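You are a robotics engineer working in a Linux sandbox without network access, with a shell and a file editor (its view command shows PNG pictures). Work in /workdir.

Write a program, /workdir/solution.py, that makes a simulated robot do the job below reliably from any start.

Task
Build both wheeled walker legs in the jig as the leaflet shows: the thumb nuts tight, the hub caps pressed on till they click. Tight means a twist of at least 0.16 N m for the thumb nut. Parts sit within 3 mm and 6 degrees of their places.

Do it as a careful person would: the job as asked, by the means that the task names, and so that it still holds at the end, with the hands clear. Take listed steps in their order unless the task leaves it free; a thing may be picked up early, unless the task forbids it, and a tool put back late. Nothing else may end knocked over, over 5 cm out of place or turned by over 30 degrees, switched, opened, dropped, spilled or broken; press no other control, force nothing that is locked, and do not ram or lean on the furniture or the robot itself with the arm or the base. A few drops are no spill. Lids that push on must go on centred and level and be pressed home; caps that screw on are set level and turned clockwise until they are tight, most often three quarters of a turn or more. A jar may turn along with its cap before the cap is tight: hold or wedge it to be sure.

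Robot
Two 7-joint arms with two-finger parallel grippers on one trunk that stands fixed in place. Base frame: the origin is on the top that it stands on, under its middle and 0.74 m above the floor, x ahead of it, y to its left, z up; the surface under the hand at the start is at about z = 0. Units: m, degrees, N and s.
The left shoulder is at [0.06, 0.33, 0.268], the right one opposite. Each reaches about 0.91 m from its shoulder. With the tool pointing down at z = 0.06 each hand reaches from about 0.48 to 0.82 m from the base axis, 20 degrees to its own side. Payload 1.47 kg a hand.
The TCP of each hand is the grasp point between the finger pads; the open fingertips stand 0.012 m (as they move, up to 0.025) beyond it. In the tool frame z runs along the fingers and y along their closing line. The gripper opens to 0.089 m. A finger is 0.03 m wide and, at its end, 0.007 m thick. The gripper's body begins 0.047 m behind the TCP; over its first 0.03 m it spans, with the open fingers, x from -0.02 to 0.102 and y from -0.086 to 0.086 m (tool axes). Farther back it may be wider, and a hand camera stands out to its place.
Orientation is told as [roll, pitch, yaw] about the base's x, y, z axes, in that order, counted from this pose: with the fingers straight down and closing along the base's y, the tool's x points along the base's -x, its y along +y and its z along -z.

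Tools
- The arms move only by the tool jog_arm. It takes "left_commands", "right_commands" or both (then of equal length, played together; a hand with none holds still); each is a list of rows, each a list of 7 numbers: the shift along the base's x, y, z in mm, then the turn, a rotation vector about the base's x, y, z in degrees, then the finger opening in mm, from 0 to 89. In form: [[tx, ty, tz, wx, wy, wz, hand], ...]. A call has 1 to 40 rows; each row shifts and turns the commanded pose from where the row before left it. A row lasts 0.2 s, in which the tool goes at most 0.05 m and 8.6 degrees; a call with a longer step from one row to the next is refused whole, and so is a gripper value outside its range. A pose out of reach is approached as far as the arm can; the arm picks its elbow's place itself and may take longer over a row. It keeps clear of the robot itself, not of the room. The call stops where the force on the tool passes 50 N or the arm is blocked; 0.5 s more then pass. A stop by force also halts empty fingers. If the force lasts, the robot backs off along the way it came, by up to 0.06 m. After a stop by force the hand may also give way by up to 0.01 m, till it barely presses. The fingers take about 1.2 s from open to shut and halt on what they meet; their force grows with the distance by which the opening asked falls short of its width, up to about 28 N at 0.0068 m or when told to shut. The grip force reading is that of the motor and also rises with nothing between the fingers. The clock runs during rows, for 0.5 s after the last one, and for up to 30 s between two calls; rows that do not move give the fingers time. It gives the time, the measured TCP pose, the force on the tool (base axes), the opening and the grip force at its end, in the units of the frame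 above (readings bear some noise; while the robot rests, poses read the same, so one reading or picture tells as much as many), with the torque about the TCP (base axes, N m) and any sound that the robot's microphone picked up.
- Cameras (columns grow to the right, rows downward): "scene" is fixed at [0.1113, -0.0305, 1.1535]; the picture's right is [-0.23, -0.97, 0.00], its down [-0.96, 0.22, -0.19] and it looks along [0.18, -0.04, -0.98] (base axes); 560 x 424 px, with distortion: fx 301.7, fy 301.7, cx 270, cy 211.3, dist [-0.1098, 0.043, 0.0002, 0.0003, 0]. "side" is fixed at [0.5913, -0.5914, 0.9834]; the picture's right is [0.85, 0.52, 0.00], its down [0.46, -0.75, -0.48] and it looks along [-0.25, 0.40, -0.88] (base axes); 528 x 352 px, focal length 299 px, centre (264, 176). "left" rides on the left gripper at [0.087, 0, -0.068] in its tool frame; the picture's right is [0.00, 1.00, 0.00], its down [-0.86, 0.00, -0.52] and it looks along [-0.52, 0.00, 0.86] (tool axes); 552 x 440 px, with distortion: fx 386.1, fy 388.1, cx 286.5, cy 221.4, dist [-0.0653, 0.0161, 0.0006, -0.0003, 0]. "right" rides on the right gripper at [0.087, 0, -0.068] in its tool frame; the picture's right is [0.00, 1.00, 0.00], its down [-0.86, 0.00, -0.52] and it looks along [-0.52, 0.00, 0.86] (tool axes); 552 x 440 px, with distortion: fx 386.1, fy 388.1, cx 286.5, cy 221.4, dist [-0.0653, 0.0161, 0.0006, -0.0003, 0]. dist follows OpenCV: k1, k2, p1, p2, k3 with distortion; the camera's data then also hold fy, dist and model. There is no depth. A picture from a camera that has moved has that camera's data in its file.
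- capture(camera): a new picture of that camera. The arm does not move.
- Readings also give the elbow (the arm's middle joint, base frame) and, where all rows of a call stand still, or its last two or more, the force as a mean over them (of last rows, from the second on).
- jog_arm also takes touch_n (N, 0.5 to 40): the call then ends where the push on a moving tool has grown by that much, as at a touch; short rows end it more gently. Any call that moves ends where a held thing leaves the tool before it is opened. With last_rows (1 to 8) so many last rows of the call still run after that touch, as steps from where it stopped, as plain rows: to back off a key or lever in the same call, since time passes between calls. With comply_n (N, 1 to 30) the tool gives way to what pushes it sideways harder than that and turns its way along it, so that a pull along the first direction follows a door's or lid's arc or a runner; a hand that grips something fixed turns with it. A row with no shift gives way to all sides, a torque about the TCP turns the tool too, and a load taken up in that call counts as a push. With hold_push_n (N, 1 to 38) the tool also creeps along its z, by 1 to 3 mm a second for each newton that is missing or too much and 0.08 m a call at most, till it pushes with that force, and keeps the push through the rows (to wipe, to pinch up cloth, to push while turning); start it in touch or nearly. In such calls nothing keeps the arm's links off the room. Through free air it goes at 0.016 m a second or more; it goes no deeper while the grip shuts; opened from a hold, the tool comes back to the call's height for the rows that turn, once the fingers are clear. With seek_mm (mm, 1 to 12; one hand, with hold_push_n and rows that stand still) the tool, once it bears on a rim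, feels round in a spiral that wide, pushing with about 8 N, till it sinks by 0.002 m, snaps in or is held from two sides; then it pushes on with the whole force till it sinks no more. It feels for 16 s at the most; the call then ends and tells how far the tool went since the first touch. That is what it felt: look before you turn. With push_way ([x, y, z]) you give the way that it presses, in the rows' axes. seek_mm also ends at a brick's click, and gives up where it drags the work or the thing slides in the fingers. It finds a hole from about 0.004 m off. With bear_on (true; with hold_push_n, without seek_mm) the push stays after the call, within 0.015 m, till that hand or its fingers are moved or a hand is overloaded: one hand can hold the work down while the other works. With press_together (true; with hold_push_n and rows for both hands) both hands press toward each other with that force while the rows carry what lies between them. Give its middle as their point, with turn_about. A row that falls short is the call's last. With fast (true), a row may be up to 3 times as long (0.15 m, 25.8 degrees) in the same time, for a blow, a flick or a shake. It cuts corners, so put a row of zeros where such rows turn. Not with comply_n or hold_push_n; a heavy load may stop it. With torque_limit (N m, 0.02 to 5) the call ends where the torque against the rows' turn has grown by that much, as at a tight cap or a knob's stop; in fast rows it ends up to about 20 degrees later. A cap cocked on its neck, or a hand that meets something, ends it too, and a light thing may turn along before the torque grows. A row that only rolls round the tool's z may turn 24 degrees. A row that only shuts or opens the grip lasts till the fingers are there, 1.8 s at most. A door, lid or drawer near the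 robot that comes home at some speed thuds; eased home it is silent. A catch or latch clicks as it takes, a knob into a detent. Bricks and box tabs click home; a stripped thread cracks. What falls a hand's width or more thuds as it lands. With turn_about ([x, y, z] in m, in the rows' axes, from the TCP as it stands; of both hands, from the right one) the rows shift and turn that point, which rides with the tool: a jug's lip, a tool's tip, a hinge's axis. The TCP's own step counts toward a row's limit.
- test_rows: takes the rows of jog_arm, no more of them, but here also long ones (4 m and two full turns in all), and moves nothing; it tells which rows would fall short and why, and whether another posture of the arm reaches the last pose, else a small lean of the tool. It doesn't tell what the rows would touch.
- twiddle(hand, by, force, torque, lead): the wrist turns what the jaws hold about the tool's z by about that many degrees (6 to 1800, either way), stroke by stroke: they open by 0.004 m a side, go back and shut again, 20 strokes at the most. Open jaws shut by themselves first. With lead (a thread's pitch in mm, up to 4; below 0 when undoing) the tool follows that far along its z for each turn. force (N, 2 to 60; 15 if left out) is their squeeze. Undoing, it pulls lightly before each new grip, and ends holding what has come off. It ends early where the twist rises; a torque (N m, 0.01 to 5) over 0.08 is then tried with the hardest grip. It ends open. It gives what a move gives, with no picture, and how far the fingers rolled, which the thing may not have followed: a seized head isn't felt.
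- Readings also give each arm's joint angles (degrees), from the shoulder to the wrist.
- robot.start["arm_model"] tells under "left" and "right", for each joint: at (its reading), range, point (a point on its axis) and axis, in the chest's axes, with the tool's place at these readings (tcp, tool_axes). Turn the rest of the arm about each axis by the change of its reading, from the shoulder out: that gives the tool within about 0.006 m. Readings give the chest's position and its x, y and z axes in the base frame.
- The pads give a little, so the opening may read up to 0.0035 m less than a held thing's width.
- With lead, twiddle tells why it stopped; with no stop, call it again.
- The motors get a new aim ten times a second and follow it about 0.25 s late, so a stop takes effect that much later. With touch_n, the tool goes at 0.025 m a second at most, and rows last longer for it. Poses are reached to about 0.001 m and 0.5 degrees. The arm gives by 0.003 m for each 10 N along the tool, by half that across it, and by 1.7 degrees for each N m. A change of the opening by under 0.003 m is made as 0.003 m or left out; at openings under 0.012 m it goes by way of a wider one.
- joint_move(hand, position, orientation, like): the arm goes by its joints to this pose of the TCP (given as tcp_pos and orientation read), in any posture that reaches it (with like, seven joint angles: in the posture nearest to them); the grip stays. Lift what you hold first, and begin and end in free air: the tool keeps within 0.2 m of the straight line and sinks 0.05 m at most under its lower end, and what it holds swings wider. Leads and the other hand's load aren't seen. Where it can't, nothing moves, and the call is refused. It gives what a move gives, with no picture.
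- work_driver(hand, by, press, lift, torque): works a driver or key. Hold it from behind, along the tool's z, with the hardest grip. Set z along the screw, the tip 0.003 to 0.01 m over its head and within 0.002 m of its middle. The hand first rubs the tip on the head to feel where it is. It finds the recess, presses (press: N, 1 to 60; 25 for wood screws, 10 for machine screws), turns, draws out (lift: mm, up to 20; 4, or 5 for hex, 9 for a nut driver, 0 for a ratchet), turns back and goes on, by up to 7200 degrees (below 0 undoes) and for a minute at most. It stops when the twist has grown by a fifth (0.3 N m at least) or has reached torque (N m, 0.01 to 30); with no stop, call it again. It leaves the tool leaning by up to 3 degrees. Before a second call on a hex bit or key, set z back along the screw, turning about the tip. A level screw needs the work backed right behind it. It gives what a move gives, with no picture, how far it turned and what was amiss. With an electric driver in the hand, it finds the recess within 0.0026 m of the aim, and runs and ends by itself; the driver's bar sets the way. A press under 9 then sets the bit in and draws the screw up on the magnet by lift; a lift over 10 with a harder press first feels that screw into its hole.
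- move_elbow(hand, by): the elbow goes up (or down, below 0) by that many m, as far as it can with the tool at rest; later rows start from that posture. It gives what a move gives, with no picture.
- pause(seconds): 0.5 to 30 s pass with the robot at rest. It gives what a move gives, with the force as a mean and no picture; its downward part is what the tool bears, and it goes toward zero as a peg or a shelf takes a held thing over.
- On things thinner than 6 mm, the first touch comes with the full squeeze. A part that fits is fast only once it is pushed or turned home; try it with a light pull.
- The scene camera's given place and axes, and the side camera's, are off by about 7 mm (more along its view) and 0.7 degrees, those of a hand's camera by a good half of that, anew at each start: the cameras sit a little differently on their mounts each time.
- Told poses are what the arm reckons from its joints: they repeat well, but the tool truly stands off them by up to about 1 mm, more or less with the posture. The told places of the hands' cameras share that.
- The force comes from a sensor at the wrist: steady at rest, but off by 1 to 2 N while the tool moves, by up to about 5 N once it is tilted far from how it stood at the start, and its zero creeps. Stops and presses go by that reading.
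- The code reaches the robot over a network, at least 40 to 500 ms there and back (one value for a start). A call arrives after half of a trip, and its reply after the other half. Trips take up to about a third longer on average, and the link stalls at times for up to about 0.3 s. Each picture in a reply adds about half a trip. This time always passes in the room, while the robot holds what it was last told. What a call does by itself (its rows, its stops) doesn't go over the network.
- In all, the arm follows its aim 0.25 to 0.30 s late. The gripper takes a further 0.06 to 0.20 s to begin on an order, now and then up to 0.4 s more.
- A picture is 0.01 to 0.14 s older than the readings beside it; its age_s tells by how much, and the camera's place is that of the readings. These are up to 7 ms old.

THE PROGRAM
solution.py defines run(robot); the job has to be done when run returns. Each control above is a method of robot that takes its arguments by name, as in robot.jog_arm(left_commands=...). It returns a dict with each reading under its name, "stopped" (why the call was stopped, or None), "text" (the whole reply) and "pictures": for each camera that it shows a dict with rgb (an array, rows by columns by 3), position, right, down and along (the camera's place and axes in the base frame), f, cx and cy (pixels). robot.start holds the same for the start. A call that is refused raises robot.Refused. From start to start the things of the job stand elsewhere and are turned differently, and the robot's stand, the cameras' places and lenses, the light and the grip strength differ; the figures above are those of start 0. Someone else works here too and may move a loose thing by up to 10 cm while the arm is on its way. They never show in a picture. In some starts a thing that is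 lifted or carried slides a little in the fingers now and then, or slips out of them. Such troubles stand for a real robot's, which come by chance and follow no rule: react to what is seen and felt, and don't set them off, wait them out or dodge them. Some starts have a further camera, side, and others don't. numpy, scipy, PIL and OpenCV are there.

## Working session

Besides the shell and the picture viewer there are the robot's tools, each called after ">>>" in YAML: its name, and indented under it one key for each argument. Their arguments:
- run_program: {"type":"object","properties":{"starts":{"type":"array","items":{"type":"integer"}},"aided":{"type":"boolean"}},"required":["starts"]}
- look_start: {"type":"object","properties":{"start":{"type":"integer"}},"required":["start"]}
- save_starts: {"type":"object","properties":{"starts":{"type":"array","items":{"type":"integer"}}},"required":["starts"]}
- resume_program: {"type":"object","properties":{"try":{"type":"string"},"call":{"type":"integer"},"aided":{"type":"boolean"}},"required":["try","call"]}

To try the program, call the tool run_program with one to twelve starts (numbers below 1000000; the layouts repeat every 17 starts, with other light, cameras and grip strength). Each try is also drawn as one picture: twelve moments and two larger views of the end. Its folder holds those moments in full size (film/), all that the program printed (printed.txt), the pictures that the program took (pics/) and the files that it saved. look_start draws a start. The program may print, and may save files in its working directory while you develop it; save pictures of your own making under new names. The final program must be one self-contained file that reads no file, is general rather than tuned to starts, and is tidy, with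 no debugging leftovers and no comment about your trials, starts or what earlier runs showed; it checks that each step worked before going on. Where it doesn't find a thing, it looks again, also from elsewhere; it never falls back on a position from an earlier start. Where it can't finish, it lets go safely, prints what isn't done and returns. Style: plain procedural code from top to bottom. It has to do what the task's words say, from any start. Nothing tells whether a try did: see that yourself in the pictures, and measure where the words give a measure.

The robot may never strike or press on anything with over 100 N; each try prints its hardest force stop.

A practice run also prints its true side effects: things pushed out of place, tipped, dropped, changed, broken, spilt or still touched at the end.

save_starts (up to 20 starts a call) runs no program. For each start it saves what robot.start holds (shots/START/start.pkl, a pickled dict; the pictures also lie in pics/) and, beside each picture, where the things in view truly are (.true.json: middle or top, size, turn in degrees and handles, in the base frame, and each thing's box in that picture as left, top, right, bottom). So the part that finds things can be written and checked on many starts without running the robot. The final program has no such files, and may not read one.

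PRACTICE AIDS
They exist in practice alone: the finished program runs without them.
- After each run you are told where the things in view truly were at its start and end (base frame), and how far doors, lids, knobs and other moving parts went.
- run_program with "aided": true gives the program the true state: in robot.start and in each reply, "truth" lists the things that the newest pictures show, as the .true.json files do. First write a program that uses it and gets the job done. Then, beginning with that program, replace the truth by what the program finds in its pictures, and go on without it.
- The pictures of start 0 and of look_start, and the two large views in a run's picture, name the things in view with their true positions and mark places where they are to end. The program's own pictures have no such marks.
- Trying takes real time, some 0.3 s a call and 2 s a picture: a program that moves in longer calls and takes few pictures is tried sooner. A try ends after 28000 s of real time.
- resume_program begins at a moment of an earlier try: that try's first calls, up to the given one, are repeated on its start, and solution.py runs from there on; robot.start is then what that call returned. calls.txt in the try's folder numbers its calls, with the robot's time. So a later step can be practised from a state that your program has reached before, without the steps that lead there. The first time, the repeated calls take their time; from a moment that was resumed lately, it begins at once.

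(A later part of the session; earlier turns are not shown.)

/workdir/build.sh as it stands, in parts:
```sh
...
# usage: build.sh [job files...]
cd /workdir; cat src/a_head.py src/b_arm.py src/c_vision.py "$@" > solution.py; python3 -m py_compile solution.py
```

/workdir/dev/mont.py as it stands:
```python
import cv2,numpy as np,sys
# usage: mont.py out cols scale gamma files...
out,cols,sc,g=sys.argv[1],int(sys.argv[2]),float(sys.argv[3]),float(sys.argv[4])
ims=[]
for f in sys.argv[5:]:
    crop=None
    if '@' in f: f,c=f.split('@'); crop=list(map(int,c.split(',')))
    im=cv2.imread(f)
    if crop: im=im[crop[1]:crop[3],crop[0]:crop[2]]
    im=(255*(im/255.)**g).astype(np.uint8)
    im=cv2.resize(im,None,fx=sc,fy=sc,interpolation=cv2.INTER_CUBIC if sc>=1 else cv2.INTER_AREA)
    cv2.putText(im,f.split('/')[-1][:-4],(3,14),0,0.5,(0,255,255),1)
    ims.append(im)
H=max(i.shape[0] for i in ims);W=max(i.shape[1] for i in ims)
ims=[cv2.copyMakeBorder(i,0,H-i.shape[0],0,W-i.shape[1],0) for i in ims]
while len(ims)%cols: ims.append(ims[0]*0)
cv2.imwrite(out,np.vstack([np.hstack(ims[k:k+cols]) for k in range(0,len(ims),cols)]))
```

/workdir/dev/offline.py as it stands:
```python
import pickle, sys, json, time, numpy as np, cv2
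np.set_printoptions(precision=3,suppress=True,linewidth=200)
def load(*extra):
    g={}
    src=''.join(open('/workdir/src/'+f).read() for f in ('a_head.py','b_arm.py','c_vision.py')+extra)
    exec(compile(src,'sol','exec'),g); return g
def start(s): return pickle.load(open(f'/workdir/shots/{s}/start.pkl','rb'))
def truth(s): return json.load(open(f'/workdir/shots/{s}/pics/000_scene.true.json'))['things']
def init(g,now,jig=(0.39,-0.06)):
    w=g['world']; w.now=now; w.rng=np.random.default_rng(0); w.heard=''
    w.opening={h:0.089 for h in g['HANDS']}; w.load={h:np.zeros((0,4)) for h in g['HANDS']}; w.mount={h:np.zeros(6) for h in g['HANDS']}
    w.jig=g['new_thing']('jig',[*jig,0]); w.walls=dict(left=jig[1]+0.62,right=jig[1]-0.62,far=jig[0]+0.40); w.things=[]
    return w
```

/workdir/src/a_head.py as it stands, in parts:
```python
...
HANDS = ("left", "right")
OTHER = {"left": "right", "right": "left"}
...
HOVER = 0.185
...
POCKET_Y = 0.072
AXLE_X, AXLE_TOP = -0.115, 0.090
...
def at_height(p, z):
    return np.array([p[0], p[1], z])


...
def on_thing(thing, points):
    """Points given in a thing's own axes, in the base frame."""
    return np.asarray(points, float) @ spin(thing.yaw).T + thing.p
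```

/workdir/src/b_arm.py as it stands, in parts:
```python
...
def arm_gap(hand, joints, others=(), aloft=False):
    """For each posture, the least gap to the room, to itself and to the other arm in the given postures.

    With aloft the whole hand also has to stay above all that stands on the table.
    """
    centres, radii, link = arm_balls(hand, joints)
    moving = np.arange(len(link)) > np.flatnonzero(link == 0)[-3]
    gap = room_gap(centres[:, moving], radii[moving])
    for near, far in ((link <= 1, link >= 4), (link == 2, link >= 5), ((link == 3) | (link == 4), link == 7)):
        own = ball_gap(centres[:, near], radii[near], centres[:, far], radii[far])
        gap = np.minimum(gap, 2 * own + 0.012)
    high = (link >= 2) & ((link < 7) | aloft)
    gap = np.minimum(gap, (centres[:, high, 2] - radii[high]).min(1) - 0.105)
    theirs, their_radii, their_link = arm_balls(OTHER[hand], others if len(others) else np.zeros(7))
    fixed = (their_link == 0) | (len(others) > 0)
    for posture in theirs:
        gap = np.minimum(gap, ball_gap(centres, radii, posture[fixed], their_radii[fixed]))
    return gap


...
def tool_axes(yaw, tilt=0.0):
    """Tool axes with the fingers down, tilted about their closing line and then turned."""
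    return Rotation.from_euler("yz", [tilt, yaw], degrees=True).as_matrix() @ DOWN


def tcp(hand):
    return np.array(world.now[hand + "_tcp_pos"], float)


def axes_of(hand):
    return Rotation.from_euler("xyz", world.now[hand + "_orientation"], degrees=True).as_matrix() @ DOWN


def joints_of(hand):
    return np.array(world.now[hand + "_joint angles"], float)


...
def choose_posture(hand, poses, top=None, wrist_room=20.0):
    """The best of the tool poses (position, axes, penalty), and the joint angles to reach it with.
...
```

```bash
cd /workdir; python3 dev/mont.py pics/m0.png 2 1.3 0.9 start0/pics/000_scene.png start0/pics/000_side.png start0/pics/000_left.png start0/pics/000_right.png; ls runs/005_start1 runs/005_start1/pics shots/0 shots/0/pics; cat shots/0/pics/000_scene.true.json | head -c 2500
```

```text
runs/005_start1:
board_21.pkl
board_21.png
board_22.pkl
board_22.png
board_23.pkl
board_23.png
board_24.pkl
board_24.png
calls.txt
cap_25.pkl
cap_25.png
cap_26.pkl
cap_26.png
cap_27.pkl
cap_27.png
film
film.png
grip00.png
grip08.png
grip15.png
grip22.png
grip26.png
grip36.png
grip46.png
grip60.png
grip89.png
jig_00.pkl
jig_00.png
jig_01.pkl
jig_01.png
jig_02.pkl
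jig_02.png
jig_03.pkl
jig_03.png
jig_04.pkl
jig_04.png
jig_05.pkl
jig_05.png
jig_06.pkl
jig_06.png
jig_07.pkl
jig_07.png
jig_08.pkl
jig_08.png
jig_09.pkl
jig_09.png
jig_10.pkl
jig_10.png
leg_13.pkl
leg_13.png
leg_14.pkl
leg_14.png
leg_15.pkl
leg_15.png
leg_16.pkl
leg_16.png
leg_17.pkl
leg_17.png
nut_28.pkl
nut_28.png
nut_29.pkl
nut_29.png
nut_30.pkl
nut_30.png
pics
pole_11.pkl
pole_11.png
pole_12.pkl
pole_12.png
printed.txt
solution.py
wheel_18.pkl
wheel_18.png
wheel_19.pkl
wheel_19.png
wheel_20.pkl
wheel_20.png

runs/005_start1/pics:
000_left.json
000_left.png
000_right.json
000_right.png
000_scene.json
000_scene.png
000_side.json
000_side.png
005_right.json
005_right.png
009_right.json
009_right.png
013_right.json
013_right.png
016_right.json
016_right.png
020_right.json
020_right.png
024_right.json
024_right.png
028_right.json
028_right.png
032_right.json
032_right.png
036_right.json
036_right.png
040_right.json
040_right.png
043_right.json
043_right.png
047_right.json
047_right.png
051_right.json
051_right.png
055_right.json
055_right.png
058_right.json
058_right.png
062_right.json
062_right.png
065_right.json
065_right.png
069_right.json
069_right.png
073_right.json
073_right.png
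077_right.json
077_right.png
080_right.json
080_right.png
084_right.json
084_right.png
088_right.json
088_right.png
092_right.json
092_right.png
095_right.json
095_right.png
099_right.json
099_right.png
103_right.json
103_right.png
107_right.json
107_right.png
110_right.json
110_right.png
114_right.json
114_right.png
117_right.json
117_right.png
126_right.json
126_right.png
131_right.json
131_right.png
137_right.json
137_right.png
143_right.json
143_right.png
148_right.json
148_right.png
154_right.json
154_right.png
159_right.json
159_right.png
165_right.json
165_right.png
171_right.json
171_right.png

shots/0:
pics
start.pkl

shots/0/pics:
000_left.json
000_left.png
000_left.true.json
000_right.json
000_right.png
000_right.true.json
000_scene.json
000_scene.png
000_scene.true.json
000_side.json
000_side.png
000_side.true.json
{"time_s": 0.0, "things": [{"name": "walker leg", "centre": [0.387, -0.331, 0.045], "size": [0.032, 0.27, 0.09], "yaw": -98.0, "tilt": 0, "foot_top_z": [0.0, 0.09], "box": [318, 150, 335, 217]}, {"name": "spacer", "centre": [0.441, 0.179, 0.026], "size": [0.016, 0.015, 0.012], "yaw": -95.0, "tilt": 0, "foot_top_z": [0.02, 0.032]}, {"name": "ball bearing", "centre": [0.445, 0.237, 0.024], "size": [0.022, 0.022, 0.007], "yaw": -95.0, "tilt": 0, "foot_top_z": [0.02, 0.027]}, {"name": "walker wheel", "centre": [0.127, 0.144, 0.018], "size": [0.125, 0.125, 0.036], "yaw": 109.0, "tilt": 0, "foot_top_z": [0.0, 0.036], "box": [204, 258, 237, 292]}, {"name": "walker leg", "centre": [0.31, -0.399, 0.045], "size": [0.032, 0.27, 0.09], "yaw": -90.0, "tilt": 0, "foot_top_z": [0.0, 0.09], "box": [334, 164, 362, 229]}, {"name": "spacer", "centre": [0.585, -0.464, 0.026], "size": [0.016, 0.015, 0.012], "yaw": -120.0, "tilt": 0, "foot_top_z": [0.02, 0.032]}, {"name":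 "ball bearing", "centre": [0.556, -0.514, 0.024], "size": [0.022, 0.022, 0.007], "yaw": -120.0, "tilt": 0, "foot_top_z": [0.02, 0.027]}, {"name": "walker wheel", "centre": [0.412, 0.06, 0.018], "size": [0.125, 0.125, 0.036], "yaw": -83.0, "tilt": 0, "foot_top_z": [0.0, 0.036], "box": [212, 186, 243, 214]}, {"name": "ball bearing", "centre": [0.527, -0.565, 0.024], "size": [0.022, 0.022, 0.007], "yaw": -120.0, "tilt": 0, "foot_top_z": [0.02, 0.027]}, {"name": "thumb nut", "centre": [0.348, 0.183, 0.006], "size": [0.026, 0.026, 0.012], "yaw": 147.0, "tilt": 0, "foot_top_z": [0.0, 0.013], "box": [196, 217, 204, 225]}, {"name": "hub cap", "centre": [0.539, 0.198, 0.013], "size": [0.046, 0.046, 0.026], "yaw": 164.0, "tilt": 0, "foot_top_z": [0.0, 0.026], "box": [183, 171, 194, 181]}, {"name": "thumb nut", "centre": [0.268, -0.575, 0.006], "size": [0.026, 0.026, 0.012], "yaw": 3.0, "tilt": 0, "foot_top_z": [0.0, 0.013], "box": [388, 195, 393, 201]}, {"name": "hub cap", "centre": [0.276, -0.489, 0.013], "size": [0.046, 0.046, 0.026], "yaw": -62.0, "tilt": 0, "foot_top_z": [0.0, 0.026], "box": [364, 194, 378, 207]}, {"name": "walker leaflet", "centre": [0.679, -0.16, 0.133], "size": [0.42, 0.193, 0.265], "yaw": -90.0, "tilt": 0, "foot_top_z": [0.0, 0.265], "box": [201, 65, 324, 150]}, {"name": "left parts board", "centre": [0.445, 0.237, 0.013], "size": [0.17, 0.055, 0.026], "yaw": -95.0, "tilt": 0, "foot_top_z": [0.0, 0.026], "box": [160, 190, 205, 206]}, {"name": "right parts board", "centre": [0.556, -0.514, 0.013]
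```

View /workdir/pics/m0.png

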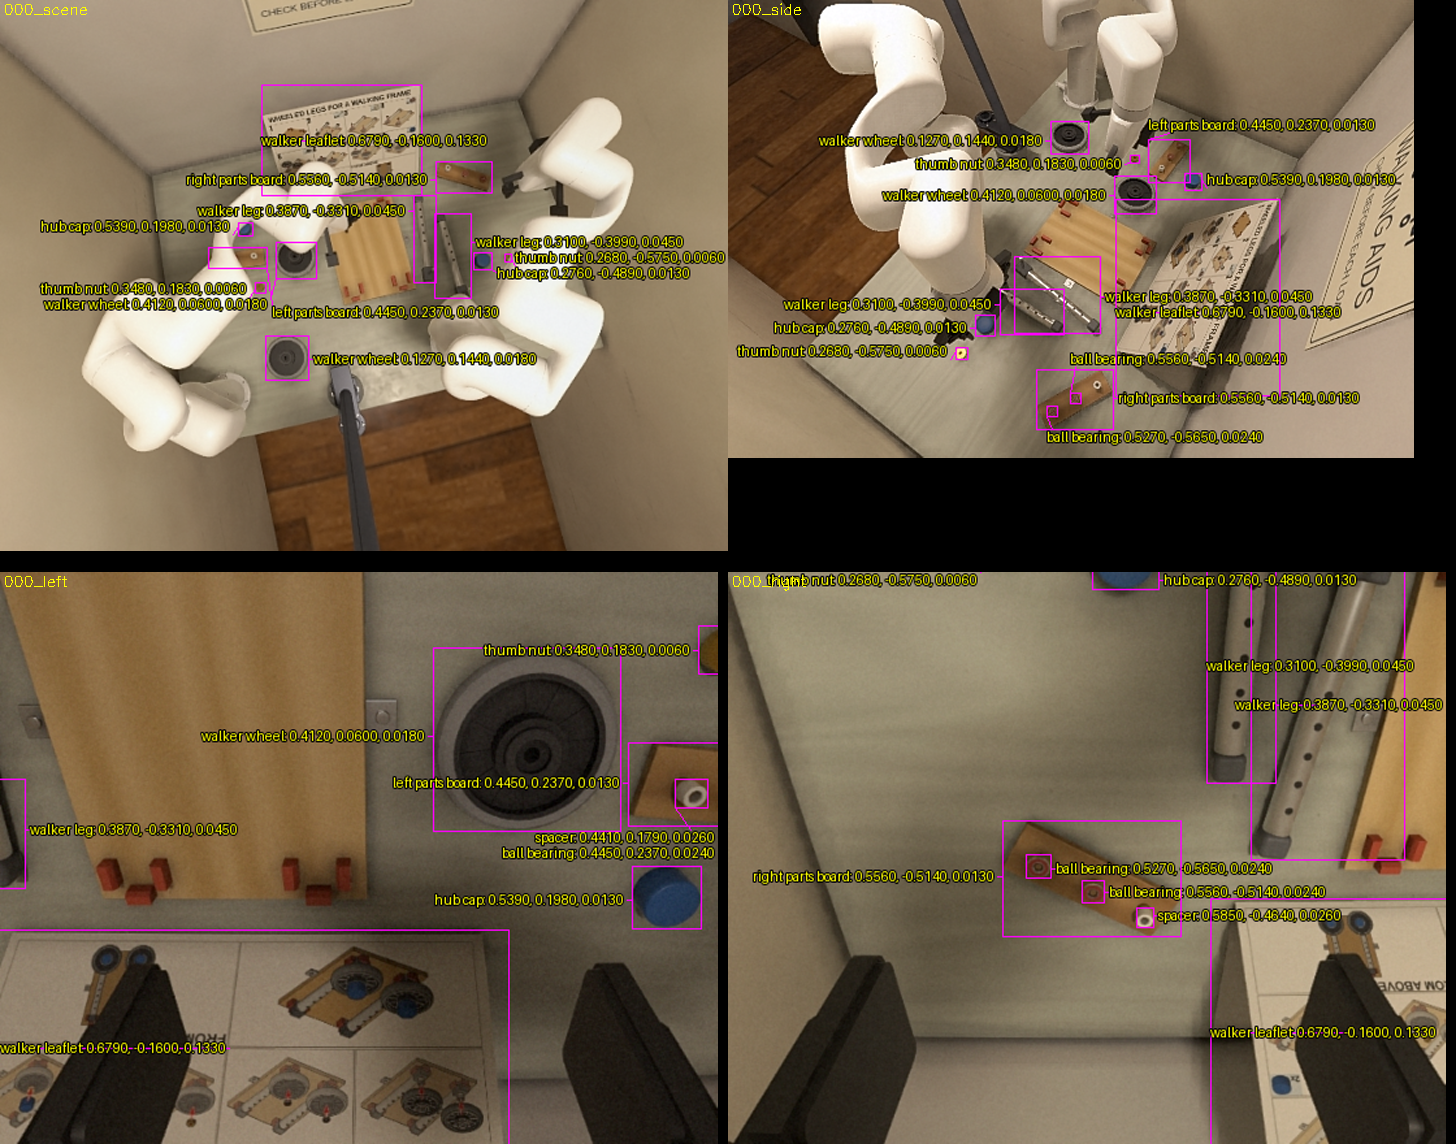

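```bash
cd /workdir; python3 - <<'E'
import re
s=open('src/b_arm.py').read()
s=s.replace("""    high = (link >= 2) & ((link < 7) | aloft)
""","""    high = (link >= 2) & ((link < 5) | aloft)
""")
open('src/b_arm.py','w').write(s)
E
cat > dev/t11.py <<'E'
from offline import *
g=load(); globals().update(g)
import sys
for s in range(17):
    st=start(s)
    T={}
    import glob
    for f in glob.glob(f'/workdir/shots/{s}/pics/*.true.json'):
        for t in json.load(open(f))['things']: T[(t['name'],tuple(t['centre']))]=t
    T=list(T.values())
    L=[t for t in T if 'leaflet' in t['name']][0]['centre']
    w=init(g,st,(L[0]-0.29,L[1]))
    print(s,'jig',np.round(w.jig.p[:2],3),len(T),[np.round(arm_gap(h,joints_of(h),[joints_of(OTHER[h])]),3) for h in HANDS])
    T+= [dict(name='axle',centre=list(on_thing(w.jig,(AXLE_X,y,0.06)))) for y in (-POCKET_Y,POCKET_Y)]
    for t in T:
        if t['name'] in('hub cap','thumb nut','walker wheel','spacer','ball bearing','axle'):
            out=[];cs=[]
            for h in HANDS:
                w.opening[h]=0.05
                p=at_height(t['centre'],0.03 if t['name']!='axle' else 0.07)
                b=choose_posture(h,[(p,tool_axes(y),0) for y in range(0,360,15)],HOVER)
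                cs.append(99 if b is None else b.cost)
                out.append(f"{h[0]} "+('-' if b is None else f"c{b.cost:.1f} g{b.gap*1000:.0f} {np.round(b.joints).astype(int).tolist()}"))
            if min(cs)>3 or t['name']=='axle': print('    ',t['name'][:8],np.round(t['centre'][:2],3),' | '.join(out))
E
cd dev; time python3 t11.py
```

```text
0 jig [ 0.389 -0.16 ] 16 [array([0.06]), array([0.176])]
     axle [ 0.274 -0.232] l c0.4 g64 [60, 28, 12, 87, -6, 66, -137] | r c1.5 g54 [-14, -58, 34, 161, 29, 74, 132]
     axle [ 0.274 -0.088] l c0.2 g62 [49, 3, 14, 121, -1, 56, -131] | r c0.8 g128 [23, -29, 24, 149, 13, 58, 127]
1 jig [ 0.389 -0.06 ] 16 [array([0.159]), array([0.135])]
     axle [ 0.274 -0.132] l c0.4 g107 [33, 12, 34, 112, -8, 58, -139] | r c0.7 g146 [17, -37, 24, 154, 16, 61, 134]
     axle [0.274 0.012] l c0.6 g74 [42, -14, 13, 139, 4, 55, -127] | r c0.8 g72 [-22, -36, 71, 132, 38, 66, 118]
2 jig [ 0.382 -0.191] 16 [array([0.03]), array([0.125])]
     ball bea [0.379 0.281] l c3.1 g32 [-54, -48, 55, 147, 40, 71, -100] | r c3.0 g55 [-94, -68, 106, 43, 63, 96, 134]
     ball bea [0.363 0.336] l c4.4 g27 [-54, -45, 47, 150, 34, 68, -76] | r -
     hub cap [0.135 0.044] l - | r -
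     axle [ 0.267 -0.263] l c1.7 g36 [74, 33, -4, 78, 2, 69, -126] | r c1.7 g54 [-15, -61, 29, 164, 26, 75, 143]
     axle [ 0.267 -0.119] l c1.5 g39 [92, 8, -28, 116, 4, 57, -133] | r c0.7 g133 [17, -36, 27, 153, 18, 61, 135]
3 jig [0.318 0.002] 16 [array([0.178]), array([-0.018])]
     thumb nu [0.542 0.294] l c4.0 g18 [14, 5, -10, 118, 1, 57, -102] | r -
     thumb nu [ 0.6   -0.315] l - | r c4.5 g21 [33, 19, -35, 104, 12, 61, 38]
     hub cap [ 0.195 -0.359] l - | r c4.3 g39 [35, -41, -26, 156, 161, -64, -97]
     axle [ 0.203 -0.07 ] l c0.4 g62 [61, -6, 9, 131, 1, 55, -96] | r c0.6 g66 [99, -39, -35, 153, -24, 63, -128]
     axle [0.203 0.074] l c0.6 g65 [52, -33, 9, 154, 6, 59, -139] | r c0.9 g65 [96, -5, -25, 130, -3, 55, -92]
4 jig [ 0.339 -0.11 ] 16 [array([0.11]), array([0.136])]
     axle [ 0.224 -0.182] l c0.4 g84 [61, 15, 12, 105, -4, 60, -135] | r c1.9 g56 [9, -60, 29, 163, 26, 75, 137]
     axle [ 0.224 -0.038] l c0.6 g71 [54, -10, 12, 135, 2, 55, -86] | r c0.9 g62 [-4, -46, 57, 145, 40, 70, 132]
5 jig [ 0.325 -0.01 ] 16 [array([0.17]), array([0.077])]
     hub cap [ 0.214 -0.376] l - | r c4.6 g53 [38, -39, -33, 153, 157, -63, 142]
     axle [ 0.21  -0.082] l c0.5 g55 [62, -3, 8, 128, 1, 55, -110] | r c0.9 g67 [18, -43, 38, 153, 27, 65, 140]
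     axle [0.21  0.062] l c0.7 g59 [55, -30, 5, 152, 3, 58, -137] | r c0.9 g57 [-13, -30, 75, 130, 32, 63, 119]
6 jig [ 0.339 -0.115] 16 [array([0.105]), array([0.127])]
     axle [ 0.224 -0.187] l c0.3 g82 [61, 16, 13, 104, -4, 60, -135] | r c2.0 g55 [-48, -50, 56, 146, -138, -73, -109]
     axle [ 0.224 -0.043] l c0.5 g55 [52, -9, 14, 134, 3, 55, -101] | r c0.8 g73 [38, -26, 21, 148, 11, 57, 126]
7 jig [ 0.374 -0.015] 16 [array([0.152]), array([0.144])]
     axle [ 0.259 -0.087] l c0.6 g78 [27, 2, 38, 123, -1, 56, -130] | r c0.8 g87 [-9, -48, 53, 148, 39, 71, 137]
     axle [0.259 0.057] l c0.9 g72 [26, -26, 26, 146, 13, 57, -137] | r c0.7 g57 [-26, -32, 80, 126, 36, 65, 140]
8 jig [ 0.388 -0.078] 16 [array([0.143]), array([0.084])]
     axle [ 0.273 -0.15 ] l c0.2 g124 [61, 13, 6, 108, -1, 59, -128] | r c1.0 g128 [8, -42, 30, 156, 22, 64, 141]
     axle [ 0.273 -0.006] l c0.4 g72 [52, -11, 6, 136, 1, 55, -123] | r c0.9 g73 [-20, -39, 68, 135, 39, 67, 130]
9 jig [0.336 0.032] 16 [array([0.169]), array([0.073])]
     walker w [0.211 0.404] l c3.3 g52 [45, -46, -42, 153, 149, -68, -139] | r -
     axle [ 0.221 -0.04 ] l c0.6 g70 [61, -10, 5, 135, 1, 55, -84] | r c0.9 g60 [-3, -46, 56, 145, 39, 70, 133]
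     axle [0.221 0.104] l c0.9 g76 [49, -37, 5, 157, 3, 61, -128] | r c1.2 g86 [42, 2, 27, 123, -1, 56, 115]
10 jig [0.218 0.08 ] 16 [array([0.13]), array([0.006])]
     walker w [0.121 0.452] l c5.0 g33 [-15, -42, -27, 156, 160, -64, -102] | r -
     ball bea [ 0.205 -0.373] l - | r c4.5 g40 [82, 58, -138, 158, -144, -75, -128]
     hub cap [-0.002  0.232] l - | r -
     axle [0.103 0.008] l - | r -
     axle [0.103 0.152] l c3.0 g55 [151, -45, -46, 151, 147, -68, -81] | r c0.9 g52 [60, 6, 26, 118, -3, 57, -78]
11 jig [ 0.334 -0.066] 16 [array([0.155]), array([0.09])]
     walker w [0.214 0.426] l - | r -
     axle [ 0.219 -0.138] l c0.3 g73 [66, 7, 6, 116, -1, 57, -138] | r c1.3 g55 [7, -56, 38, 159, 32, 74, 141]
     axle [0.219 0.006] l c0.5 g64 [58, -18, 5, 143, 2, 55, -73] | r c0.9 g57 [-7, -40, 64, 138, 38, 67, 138]
12 jig [ 0.377 -0.144] 16 [array([0.076]), array([0.178])]
     axle [ 0.262 -0.216] l c0.3 g81 [63, 24, 8, 93, -3, 64, -138] | r c1.6 g56 [-7, -58, 32, 162, 28, 74, 138]
     axle [ 0.262 -0.072] l c0.4 g74 [56, -1, 8, 125, 0, 56, -132] | r c0.9 g93 [-12, -47, 56, 146, 40, 70, 138]
13 jig [ 0.328 -0.054] 16 [array([0.148]), array([0.077])]
     walker w [0.196 0.369] l c5.1 g37 [23, -38, -23, 155, 164, -62, -32] | r -
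     thumb nu [0.087 0.221] l - | r -
     axle [ 0.213 -0.126] l c0.4 g61 [36, 6, 36, 119, -4, 57, -135] | r c1.3 g55 [8, -56, 40, 158, 33, 74, 127]
     axle [0.213 0.018] l c0.7 g54 [50, -21, 13, 145, 6, 56, -76] | r c1.0 g54 [-8, -39, 66, 137, 39, 67, 140]
14 jig [ 0.378 -0.117] 16 [array([0.104]), array([0.18])]
     hub cap [0.346 0.416] l c4.6 g21 [-36, -33, 18, 153, 11, 60, -71] | r -
     thumb nu [ 0.591 -0.398] l - | r c4.5 g17 [-50, 21, 48, 105, -18, 62, 95]
     axle [ 0.263 -0.189] l c0.3 g108 [64, 19, 5, 100, -2, 61, -125] | r c1.3 g54 [-8, -56, 37, 159, 32, 74, 140]
     axle [ 0.263 -0.045] l c0.3 g68 [57, -5, 5, 130, 1, 55, -134] | r c0.8 g76 [-15, -45, 61, 142, 41, 70, 140]
15 jig [ 0.389 -0.16 ] 16 [array([0.061]), array([0.149])]
     axle [ 0.274 -0.232] l c0.3 g65 [64, 28, 6, 87, -3, 65, -139] | r c1.4 g54 [-14, -58, 34, 161, 29, 74, 132]
     axle [ 0.274 -0.088] l c0.4 g61 [40, 3, 23, 121, -1, 56, -131] | r c0.8 g128 [26, -28, 21, 149, 11, 58, 129]
16 jig [ 0.371 -0.033] 16 [array([0.178]), array([0.053])]
     walker w [0.25  0.386] l c3.1 g72 [72, 59, -127, 151, -136, -78, -10] | r -
     axle [ 0.256 -0.105] l c0.3 g84 [57, 4, 9, 120, -1, 56, -129] | r c0.9 g116 [20, -36, 27, 153, 18, 61, 138]
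     axle [0.256 0.039] l c0.5 g61 [50, -20, 5, 144, 2, 56, -111] | r c0.9 g59 [-22, -35, 75, 130, 37, 66, 138]
real	1m38.368s
user	1m32.248s
sys	0m4.361s
```

```bash
cd /workdir; ls shots/10/pics; python3 dev/mont.py pics/m0.png 2 1.4 0.8 shots/10/pics/000_scene.png shots/10/pics/000_left.png runs/005_start1/pole_11.png runs/005_start1/pole_12.png
```

```text
000_left.json
000_left.png
000_left.true.json
000_right.json
000_right.png
000_right.true.json
000_scene.json
000_scene.png
000_scene.true.json
000_side.json
000_side.png
000_side.true.json
```

View /workdir/pics/m0.png

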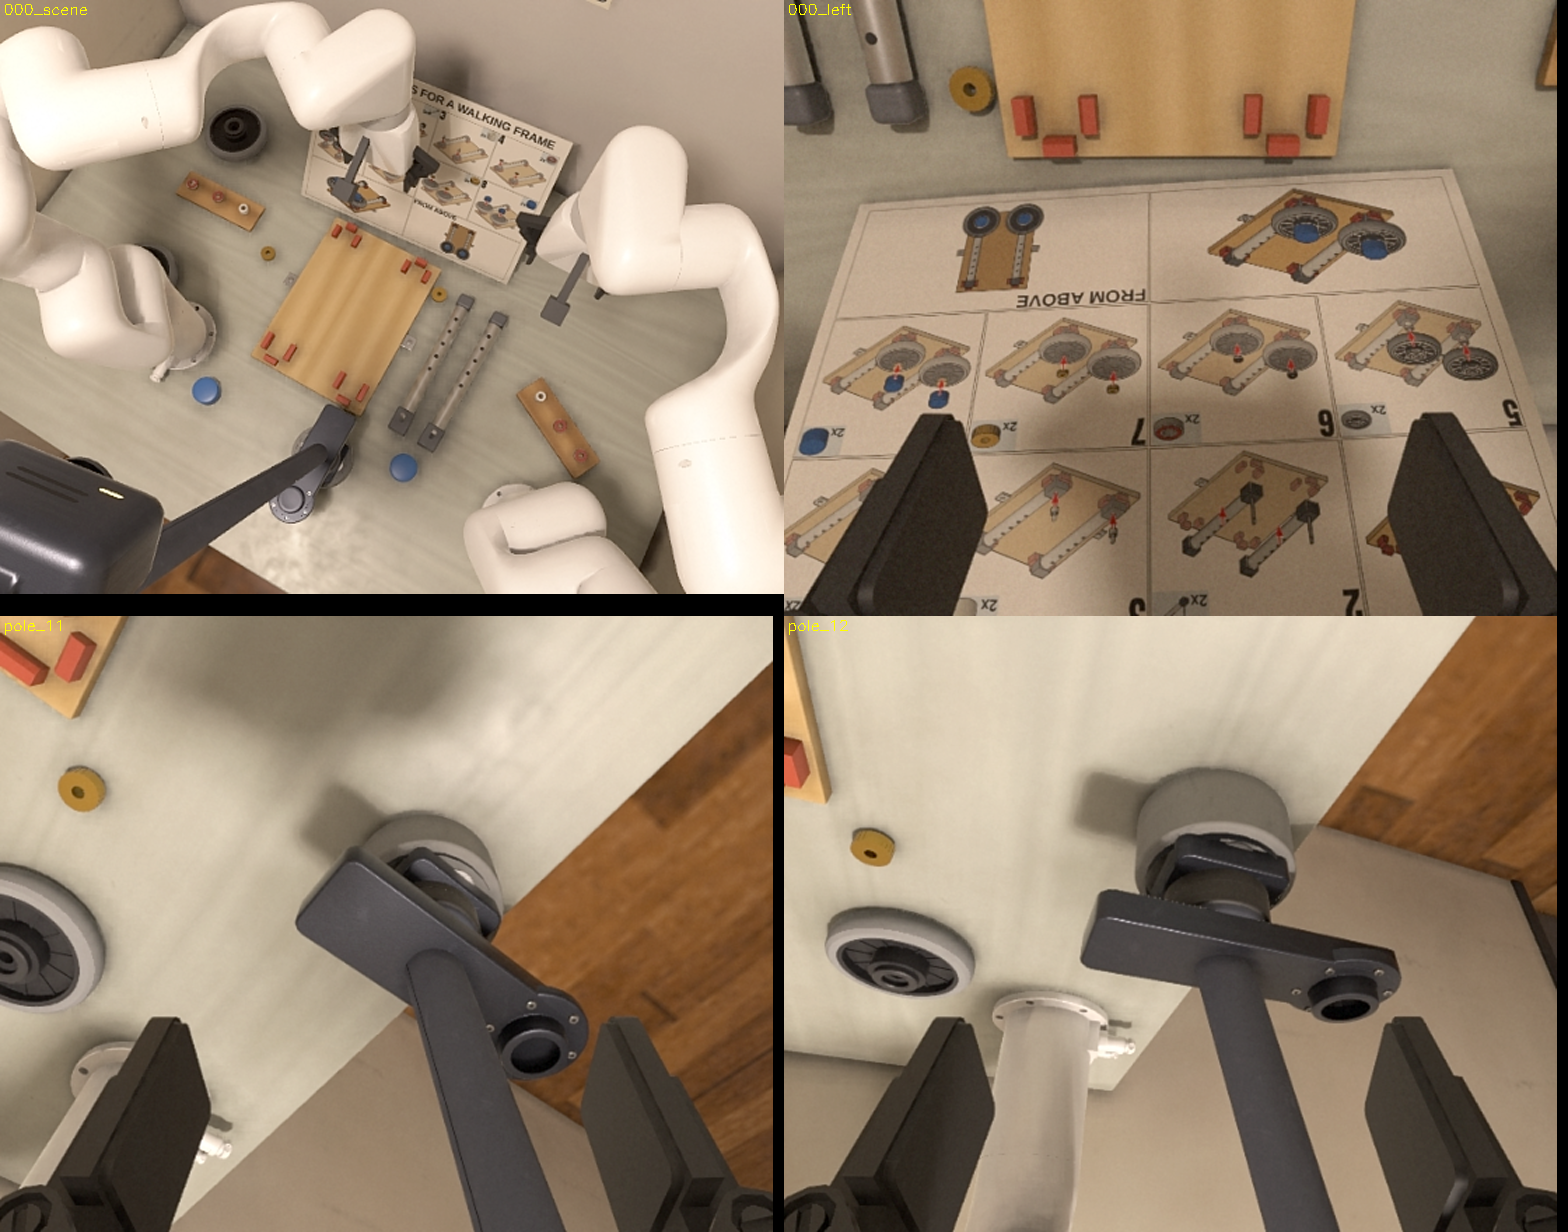

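```bash
cd /workdir; python3 dev/mont.py pics/m0.png 5 0.58 1.0 $(for s in $(seq 0 16); do echo shots/$s/pics/000_left.png; done); python3 dev/mont.py pics/m1.png 5 0.58 1.0 $(for s in $(seq 0 16); do echo shots/$s/pics/000_right.png; done)
```

```text
(no output)
```

View /workdir/pics/m0.png

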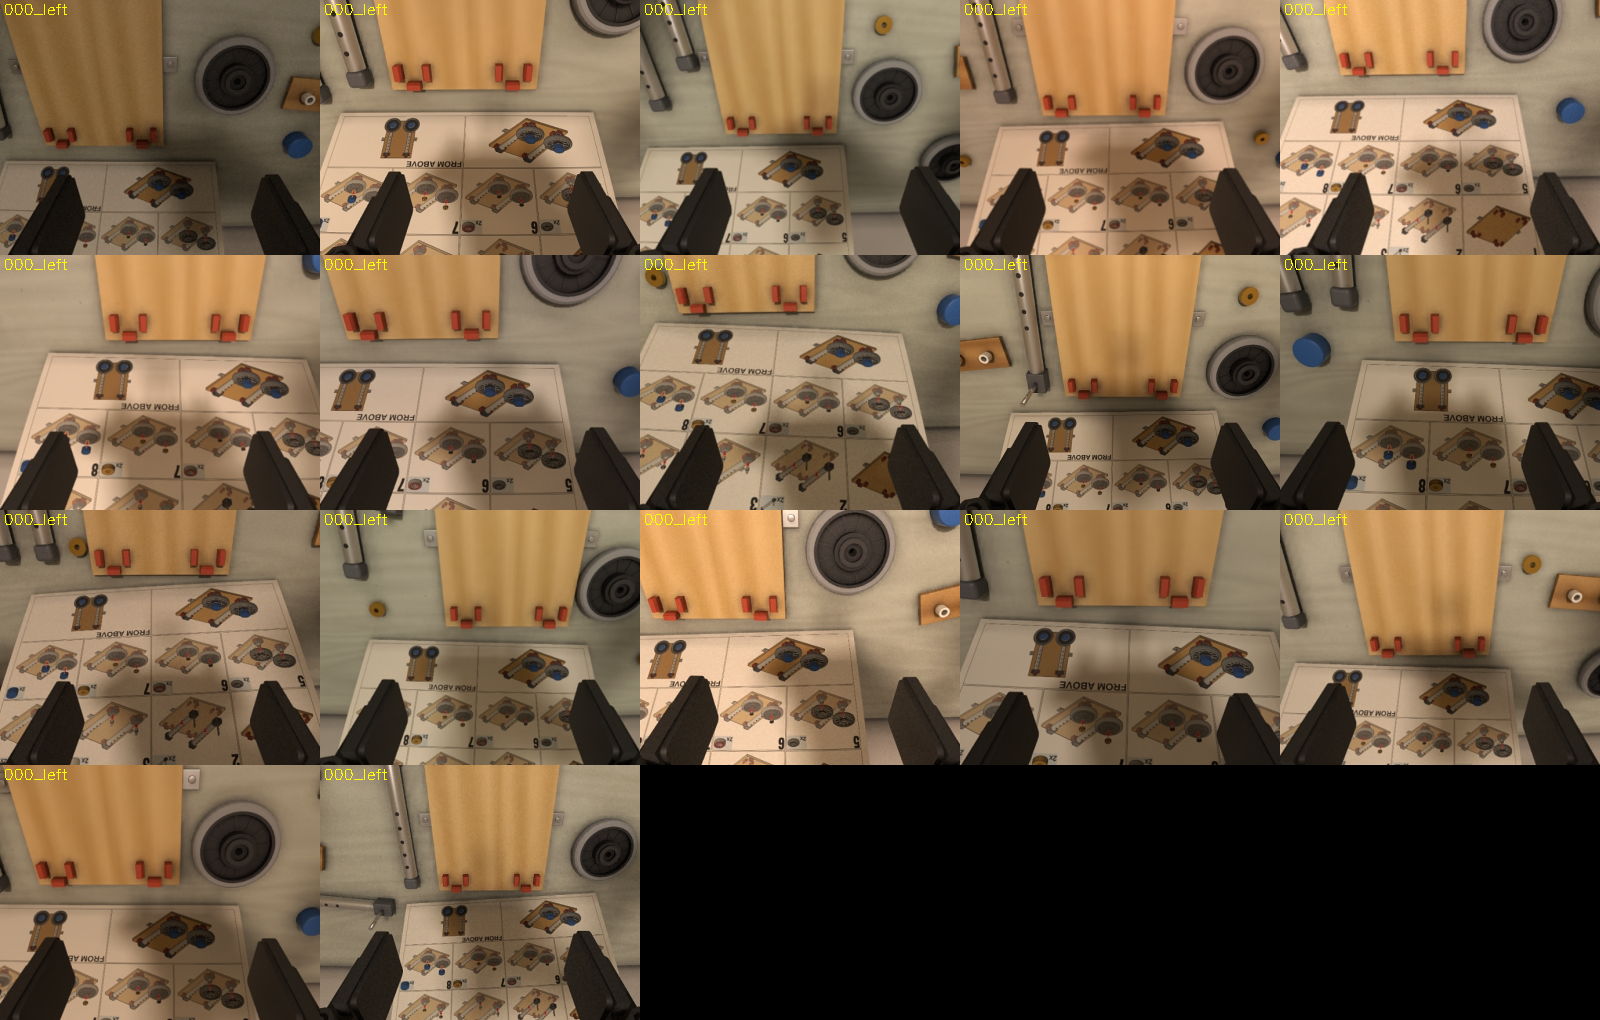

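View /workdir/pics/m1.png

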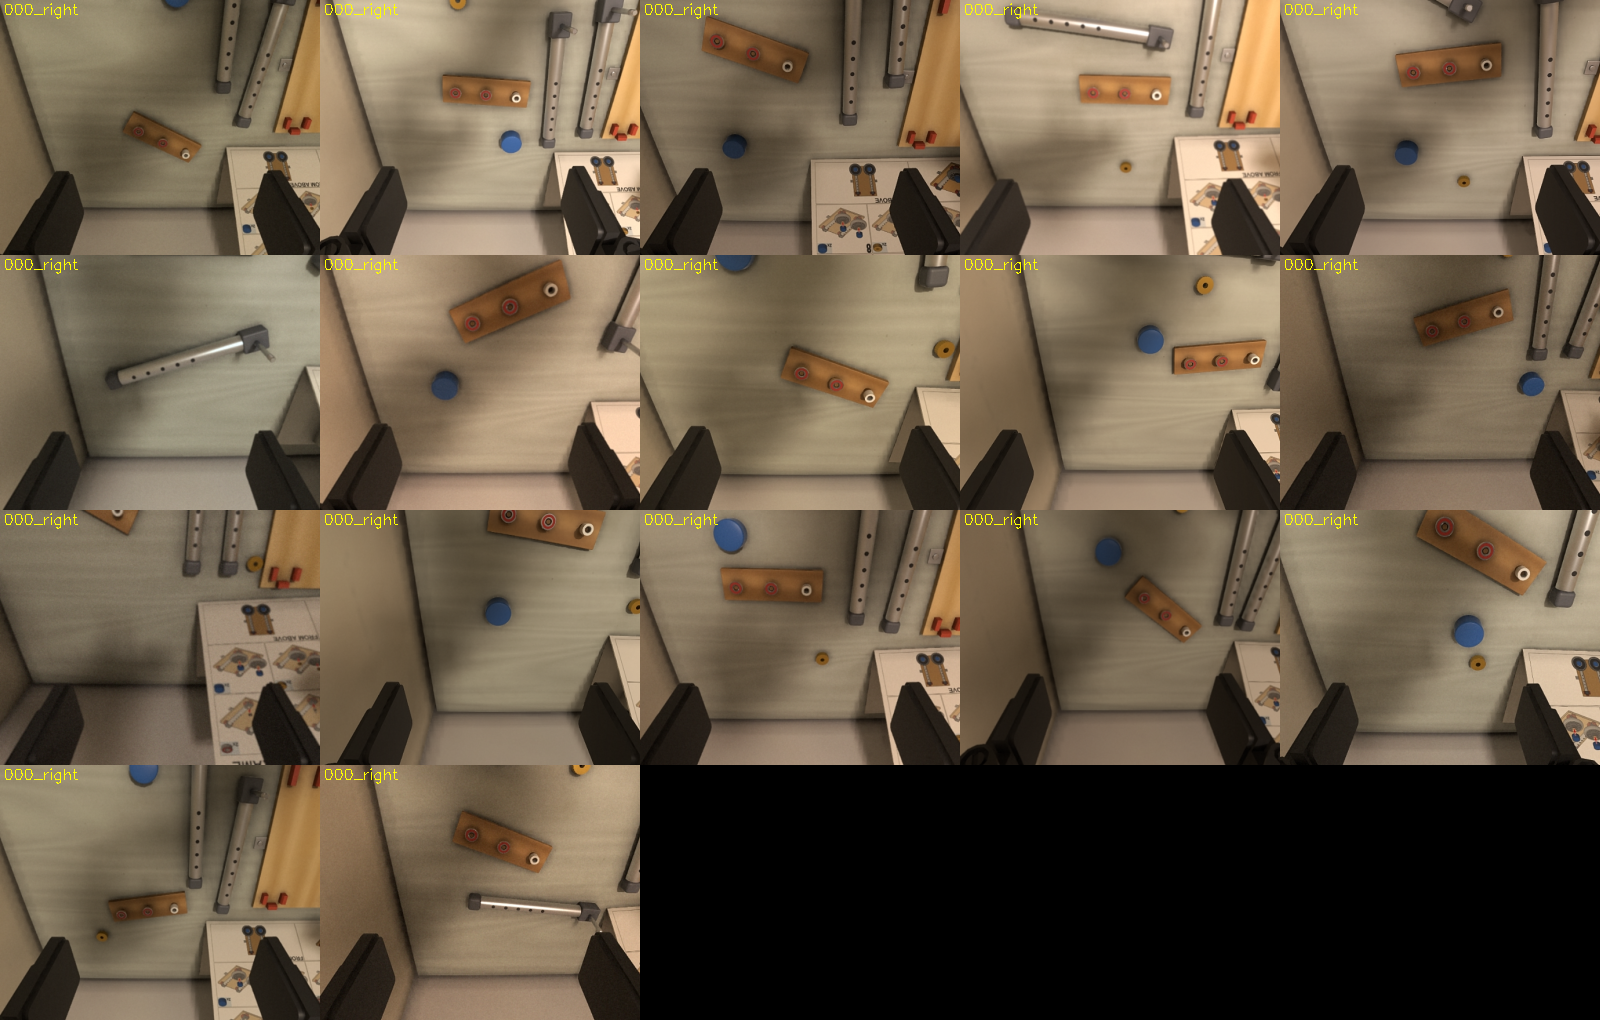

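```bash
cd /workdir; cat > dev/t12.py <<'E'
from offline import *
g=load(); globals().update(g)
for s in range(17):
    st=start(s); w=init(g,st)
    out=[]
    for h in HANDS:
        pic=st['pictures'][h]; R=axes_of(h)
        at=R.T@(np.array(pic['position'])-tcp(h)); ax=R.T@np.array([pic['right'],pic['down'],pic['along']]).T
        out.append(f"{h} {np.round(at*1000,1)} {np.round(ax[:,2],4)} f{pic['f']:.0f} {pic['rgb'].shape[:2]} {'dist' in pic}")
    print(s,out, list(st['pictures']))
print(st.keys()); print(st['pictures']['left'].keys())
E
cd dev; python3 t12.py
```

```text
0 ['left [ 85.1   0.1 -67.9] [-0.517 -0.     0.856] f386 (440, 552) True', 'right [ 87.2   0.1 -68.1] [-0.516 -0.     0.857] f386 (440, 552) True'] ['scene', 'right', 'left', 'side']
1 ['left [ 87.8  -0.6 -68.1] [-0.517 -0.001  0.856] f386 (440, 552) True', 'right [ 85.2  -0.4 -66.6] [-0.517 -0.001  0.856] f386 (440, 552) True'] ['scene', 'right', 'left', 'side']
2 ['left [ 85.7  -0.4 -67.8] [-0.516  0.001  0.856] f386 (440, 552) True', 'right [ 87.1   0.3 -67.7] [-0.517  0.001  0.856] f386 (440, 552) True'] ['scene', 'right', 'left', 'side']
3 ['left [ 85.9   0.5 -68. ] [-0.517  0.001  0.856] f386 (440, 552) True', 'right [ 86.8  -0.2 -67.9] [-0.517  0.     0.856] f386 (440, 552) True'] ['scene', 'right', 'left', 'side']
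4 ['left [ 87.4   0.9 -68. ] [-0.516  0.001  0.857] f386 (440, 552) True', 'right [ 86.6  -0.5 -68. ] [-0.517  0.001  0.856] f386 (440, 552) True'] ['scene', 'right', 'left', 'side']
5 ['left [ 87.9  -0.8 -68. ] [-0.517  0.002  0.856] f386 (440, 552) True', 'right [ 86.1  -0.2 -67.9] [-0.517  0.001  0.856] f386 (440, 552) True'] ['scene', 'right', 'left', 'side']
6 ['left [ 85.6   0.8 -68. ] [-0.516 -0.001  0.857] f386 (440, 552) True', 'right [ 87.    0.1 -67.7] [-0.516 -0.001  0.856] f386 (440, 552) True'] ['scene', 'right', 'left', 'side']
7 ['left [ 86.1  -0.7 -68.1] [-0.518 -0.001  0.855] f386 (440, 552) True', 'right [ 86.7   0.5 -67.8] [-0.517 -0.001  0.856] f386 (440, 552) True'] ['scene', 'right', 'left']
8 ['left [ 87.6   0.6 -67.8] [-0.518 -0.001  0.856] f386 (440, 552) True', 'right [ 86.7  -0.3 -67.7] [-0.518 -0.001  0.855] f386 (440, 552) True'] ['scene', 'right', 'left', 'side']
9 ['left [ 87.4  -0.9 -68. ] [-0.517 -0.001  0.856] f386 (440, 552) True', 'right [ 85.8  -0.1 -67.8] [-0.516 -0.001  0.857] f386 (440, 552) True'] ['scene', 'right', 'left', 'side']
10 ['left [ 85.7  -1.2 -68.2] [-0.517  0.     0.856] f386 (440, 552) True', 'right [ 86.2   0.8 -68. ] [-0.517  0.     0.856] f386 (440, 552) True'] ['scene', 'right', 'left', 'side']
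11 ['left [ 86.1  -0.7 -67.7] [-0.519 -0.001  0.855] f386 (440, 552) True', 'right [ 86.4   0.4 -68. ] [-0.518 -0.002  0.855] f386 (440, 552) True'] ['scene', 'right', 'left', 'side']
12 ['left [ 85.6   0.7 -67.7] [-0.517  0.     0.856] f386 (440, 552) True', 'right [ 87.    0.  -68.2] [-0.517 -0.     0.856] f386 (440, 552) True'] ['scene', 'right', 'left', 'side']
13 ['left [ 85.8   0.4 -67.9] [-0.516 -0.     0.857] f386 (440, 552) True', 'right [ 86.8   0.2 -67.8] [-0.516  0.     0.857] f386 (440, 552) True'] ['scene', 'right', 'left', 'side']
14 ['left [ 87.8  -0.5 -67.9] [-0.515  0.     0.857] f386 (440, 552) True', 'right [ 86.1  -0.2 -68.1] [-0.515  0.     0.857] f386 (440, 552) True'] ['scene', 'right', 'left', 'side']
15 ['left [ 87.8  -0.8 -67.9] [-0.516  0.     0.857] f386 (440, 552) True', 'right [ 86.3  -0.1 -67.9] [-0.517 -0.001  0.856] f386 (440, 552) True'] ['scene', 'right', 'left', 'side']
16 ['left [ 85.9  -0.9 -68. ] [-0.516  0.     0.856] f386 (440, 552) True', 'right [ 86.5   0.5 -67.8] [-0.517  0.     0.856] f386 (440, 552) True'] ['scene', 'right', 'left', 'side']
dict_keys(['stopped', 'text', 'clock', 'left_tcp_pos', 'left_orientation', 'left_wrist_force', 'left_wrist_torque', 'left_gripper_width', 'left_finger_force', 'left_joint angles', 'left_elbow', 'right_tcp_pos', 'right_orientation', 'right_wrist_force', 'right_wrist_torque', 'right_gripper_width', 'right_finger_force', 'right_joint angles', 'right_elbow', 'chest position', 'chest axes', 'head pan, tilt', 'pictures', 'arm_model'])
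dict_keys(['position', 'right', 'down', 'along', 'f', 'cx', 'cy', 'fy', 'dist', 'model', 'age_s', 'rgb'])
```

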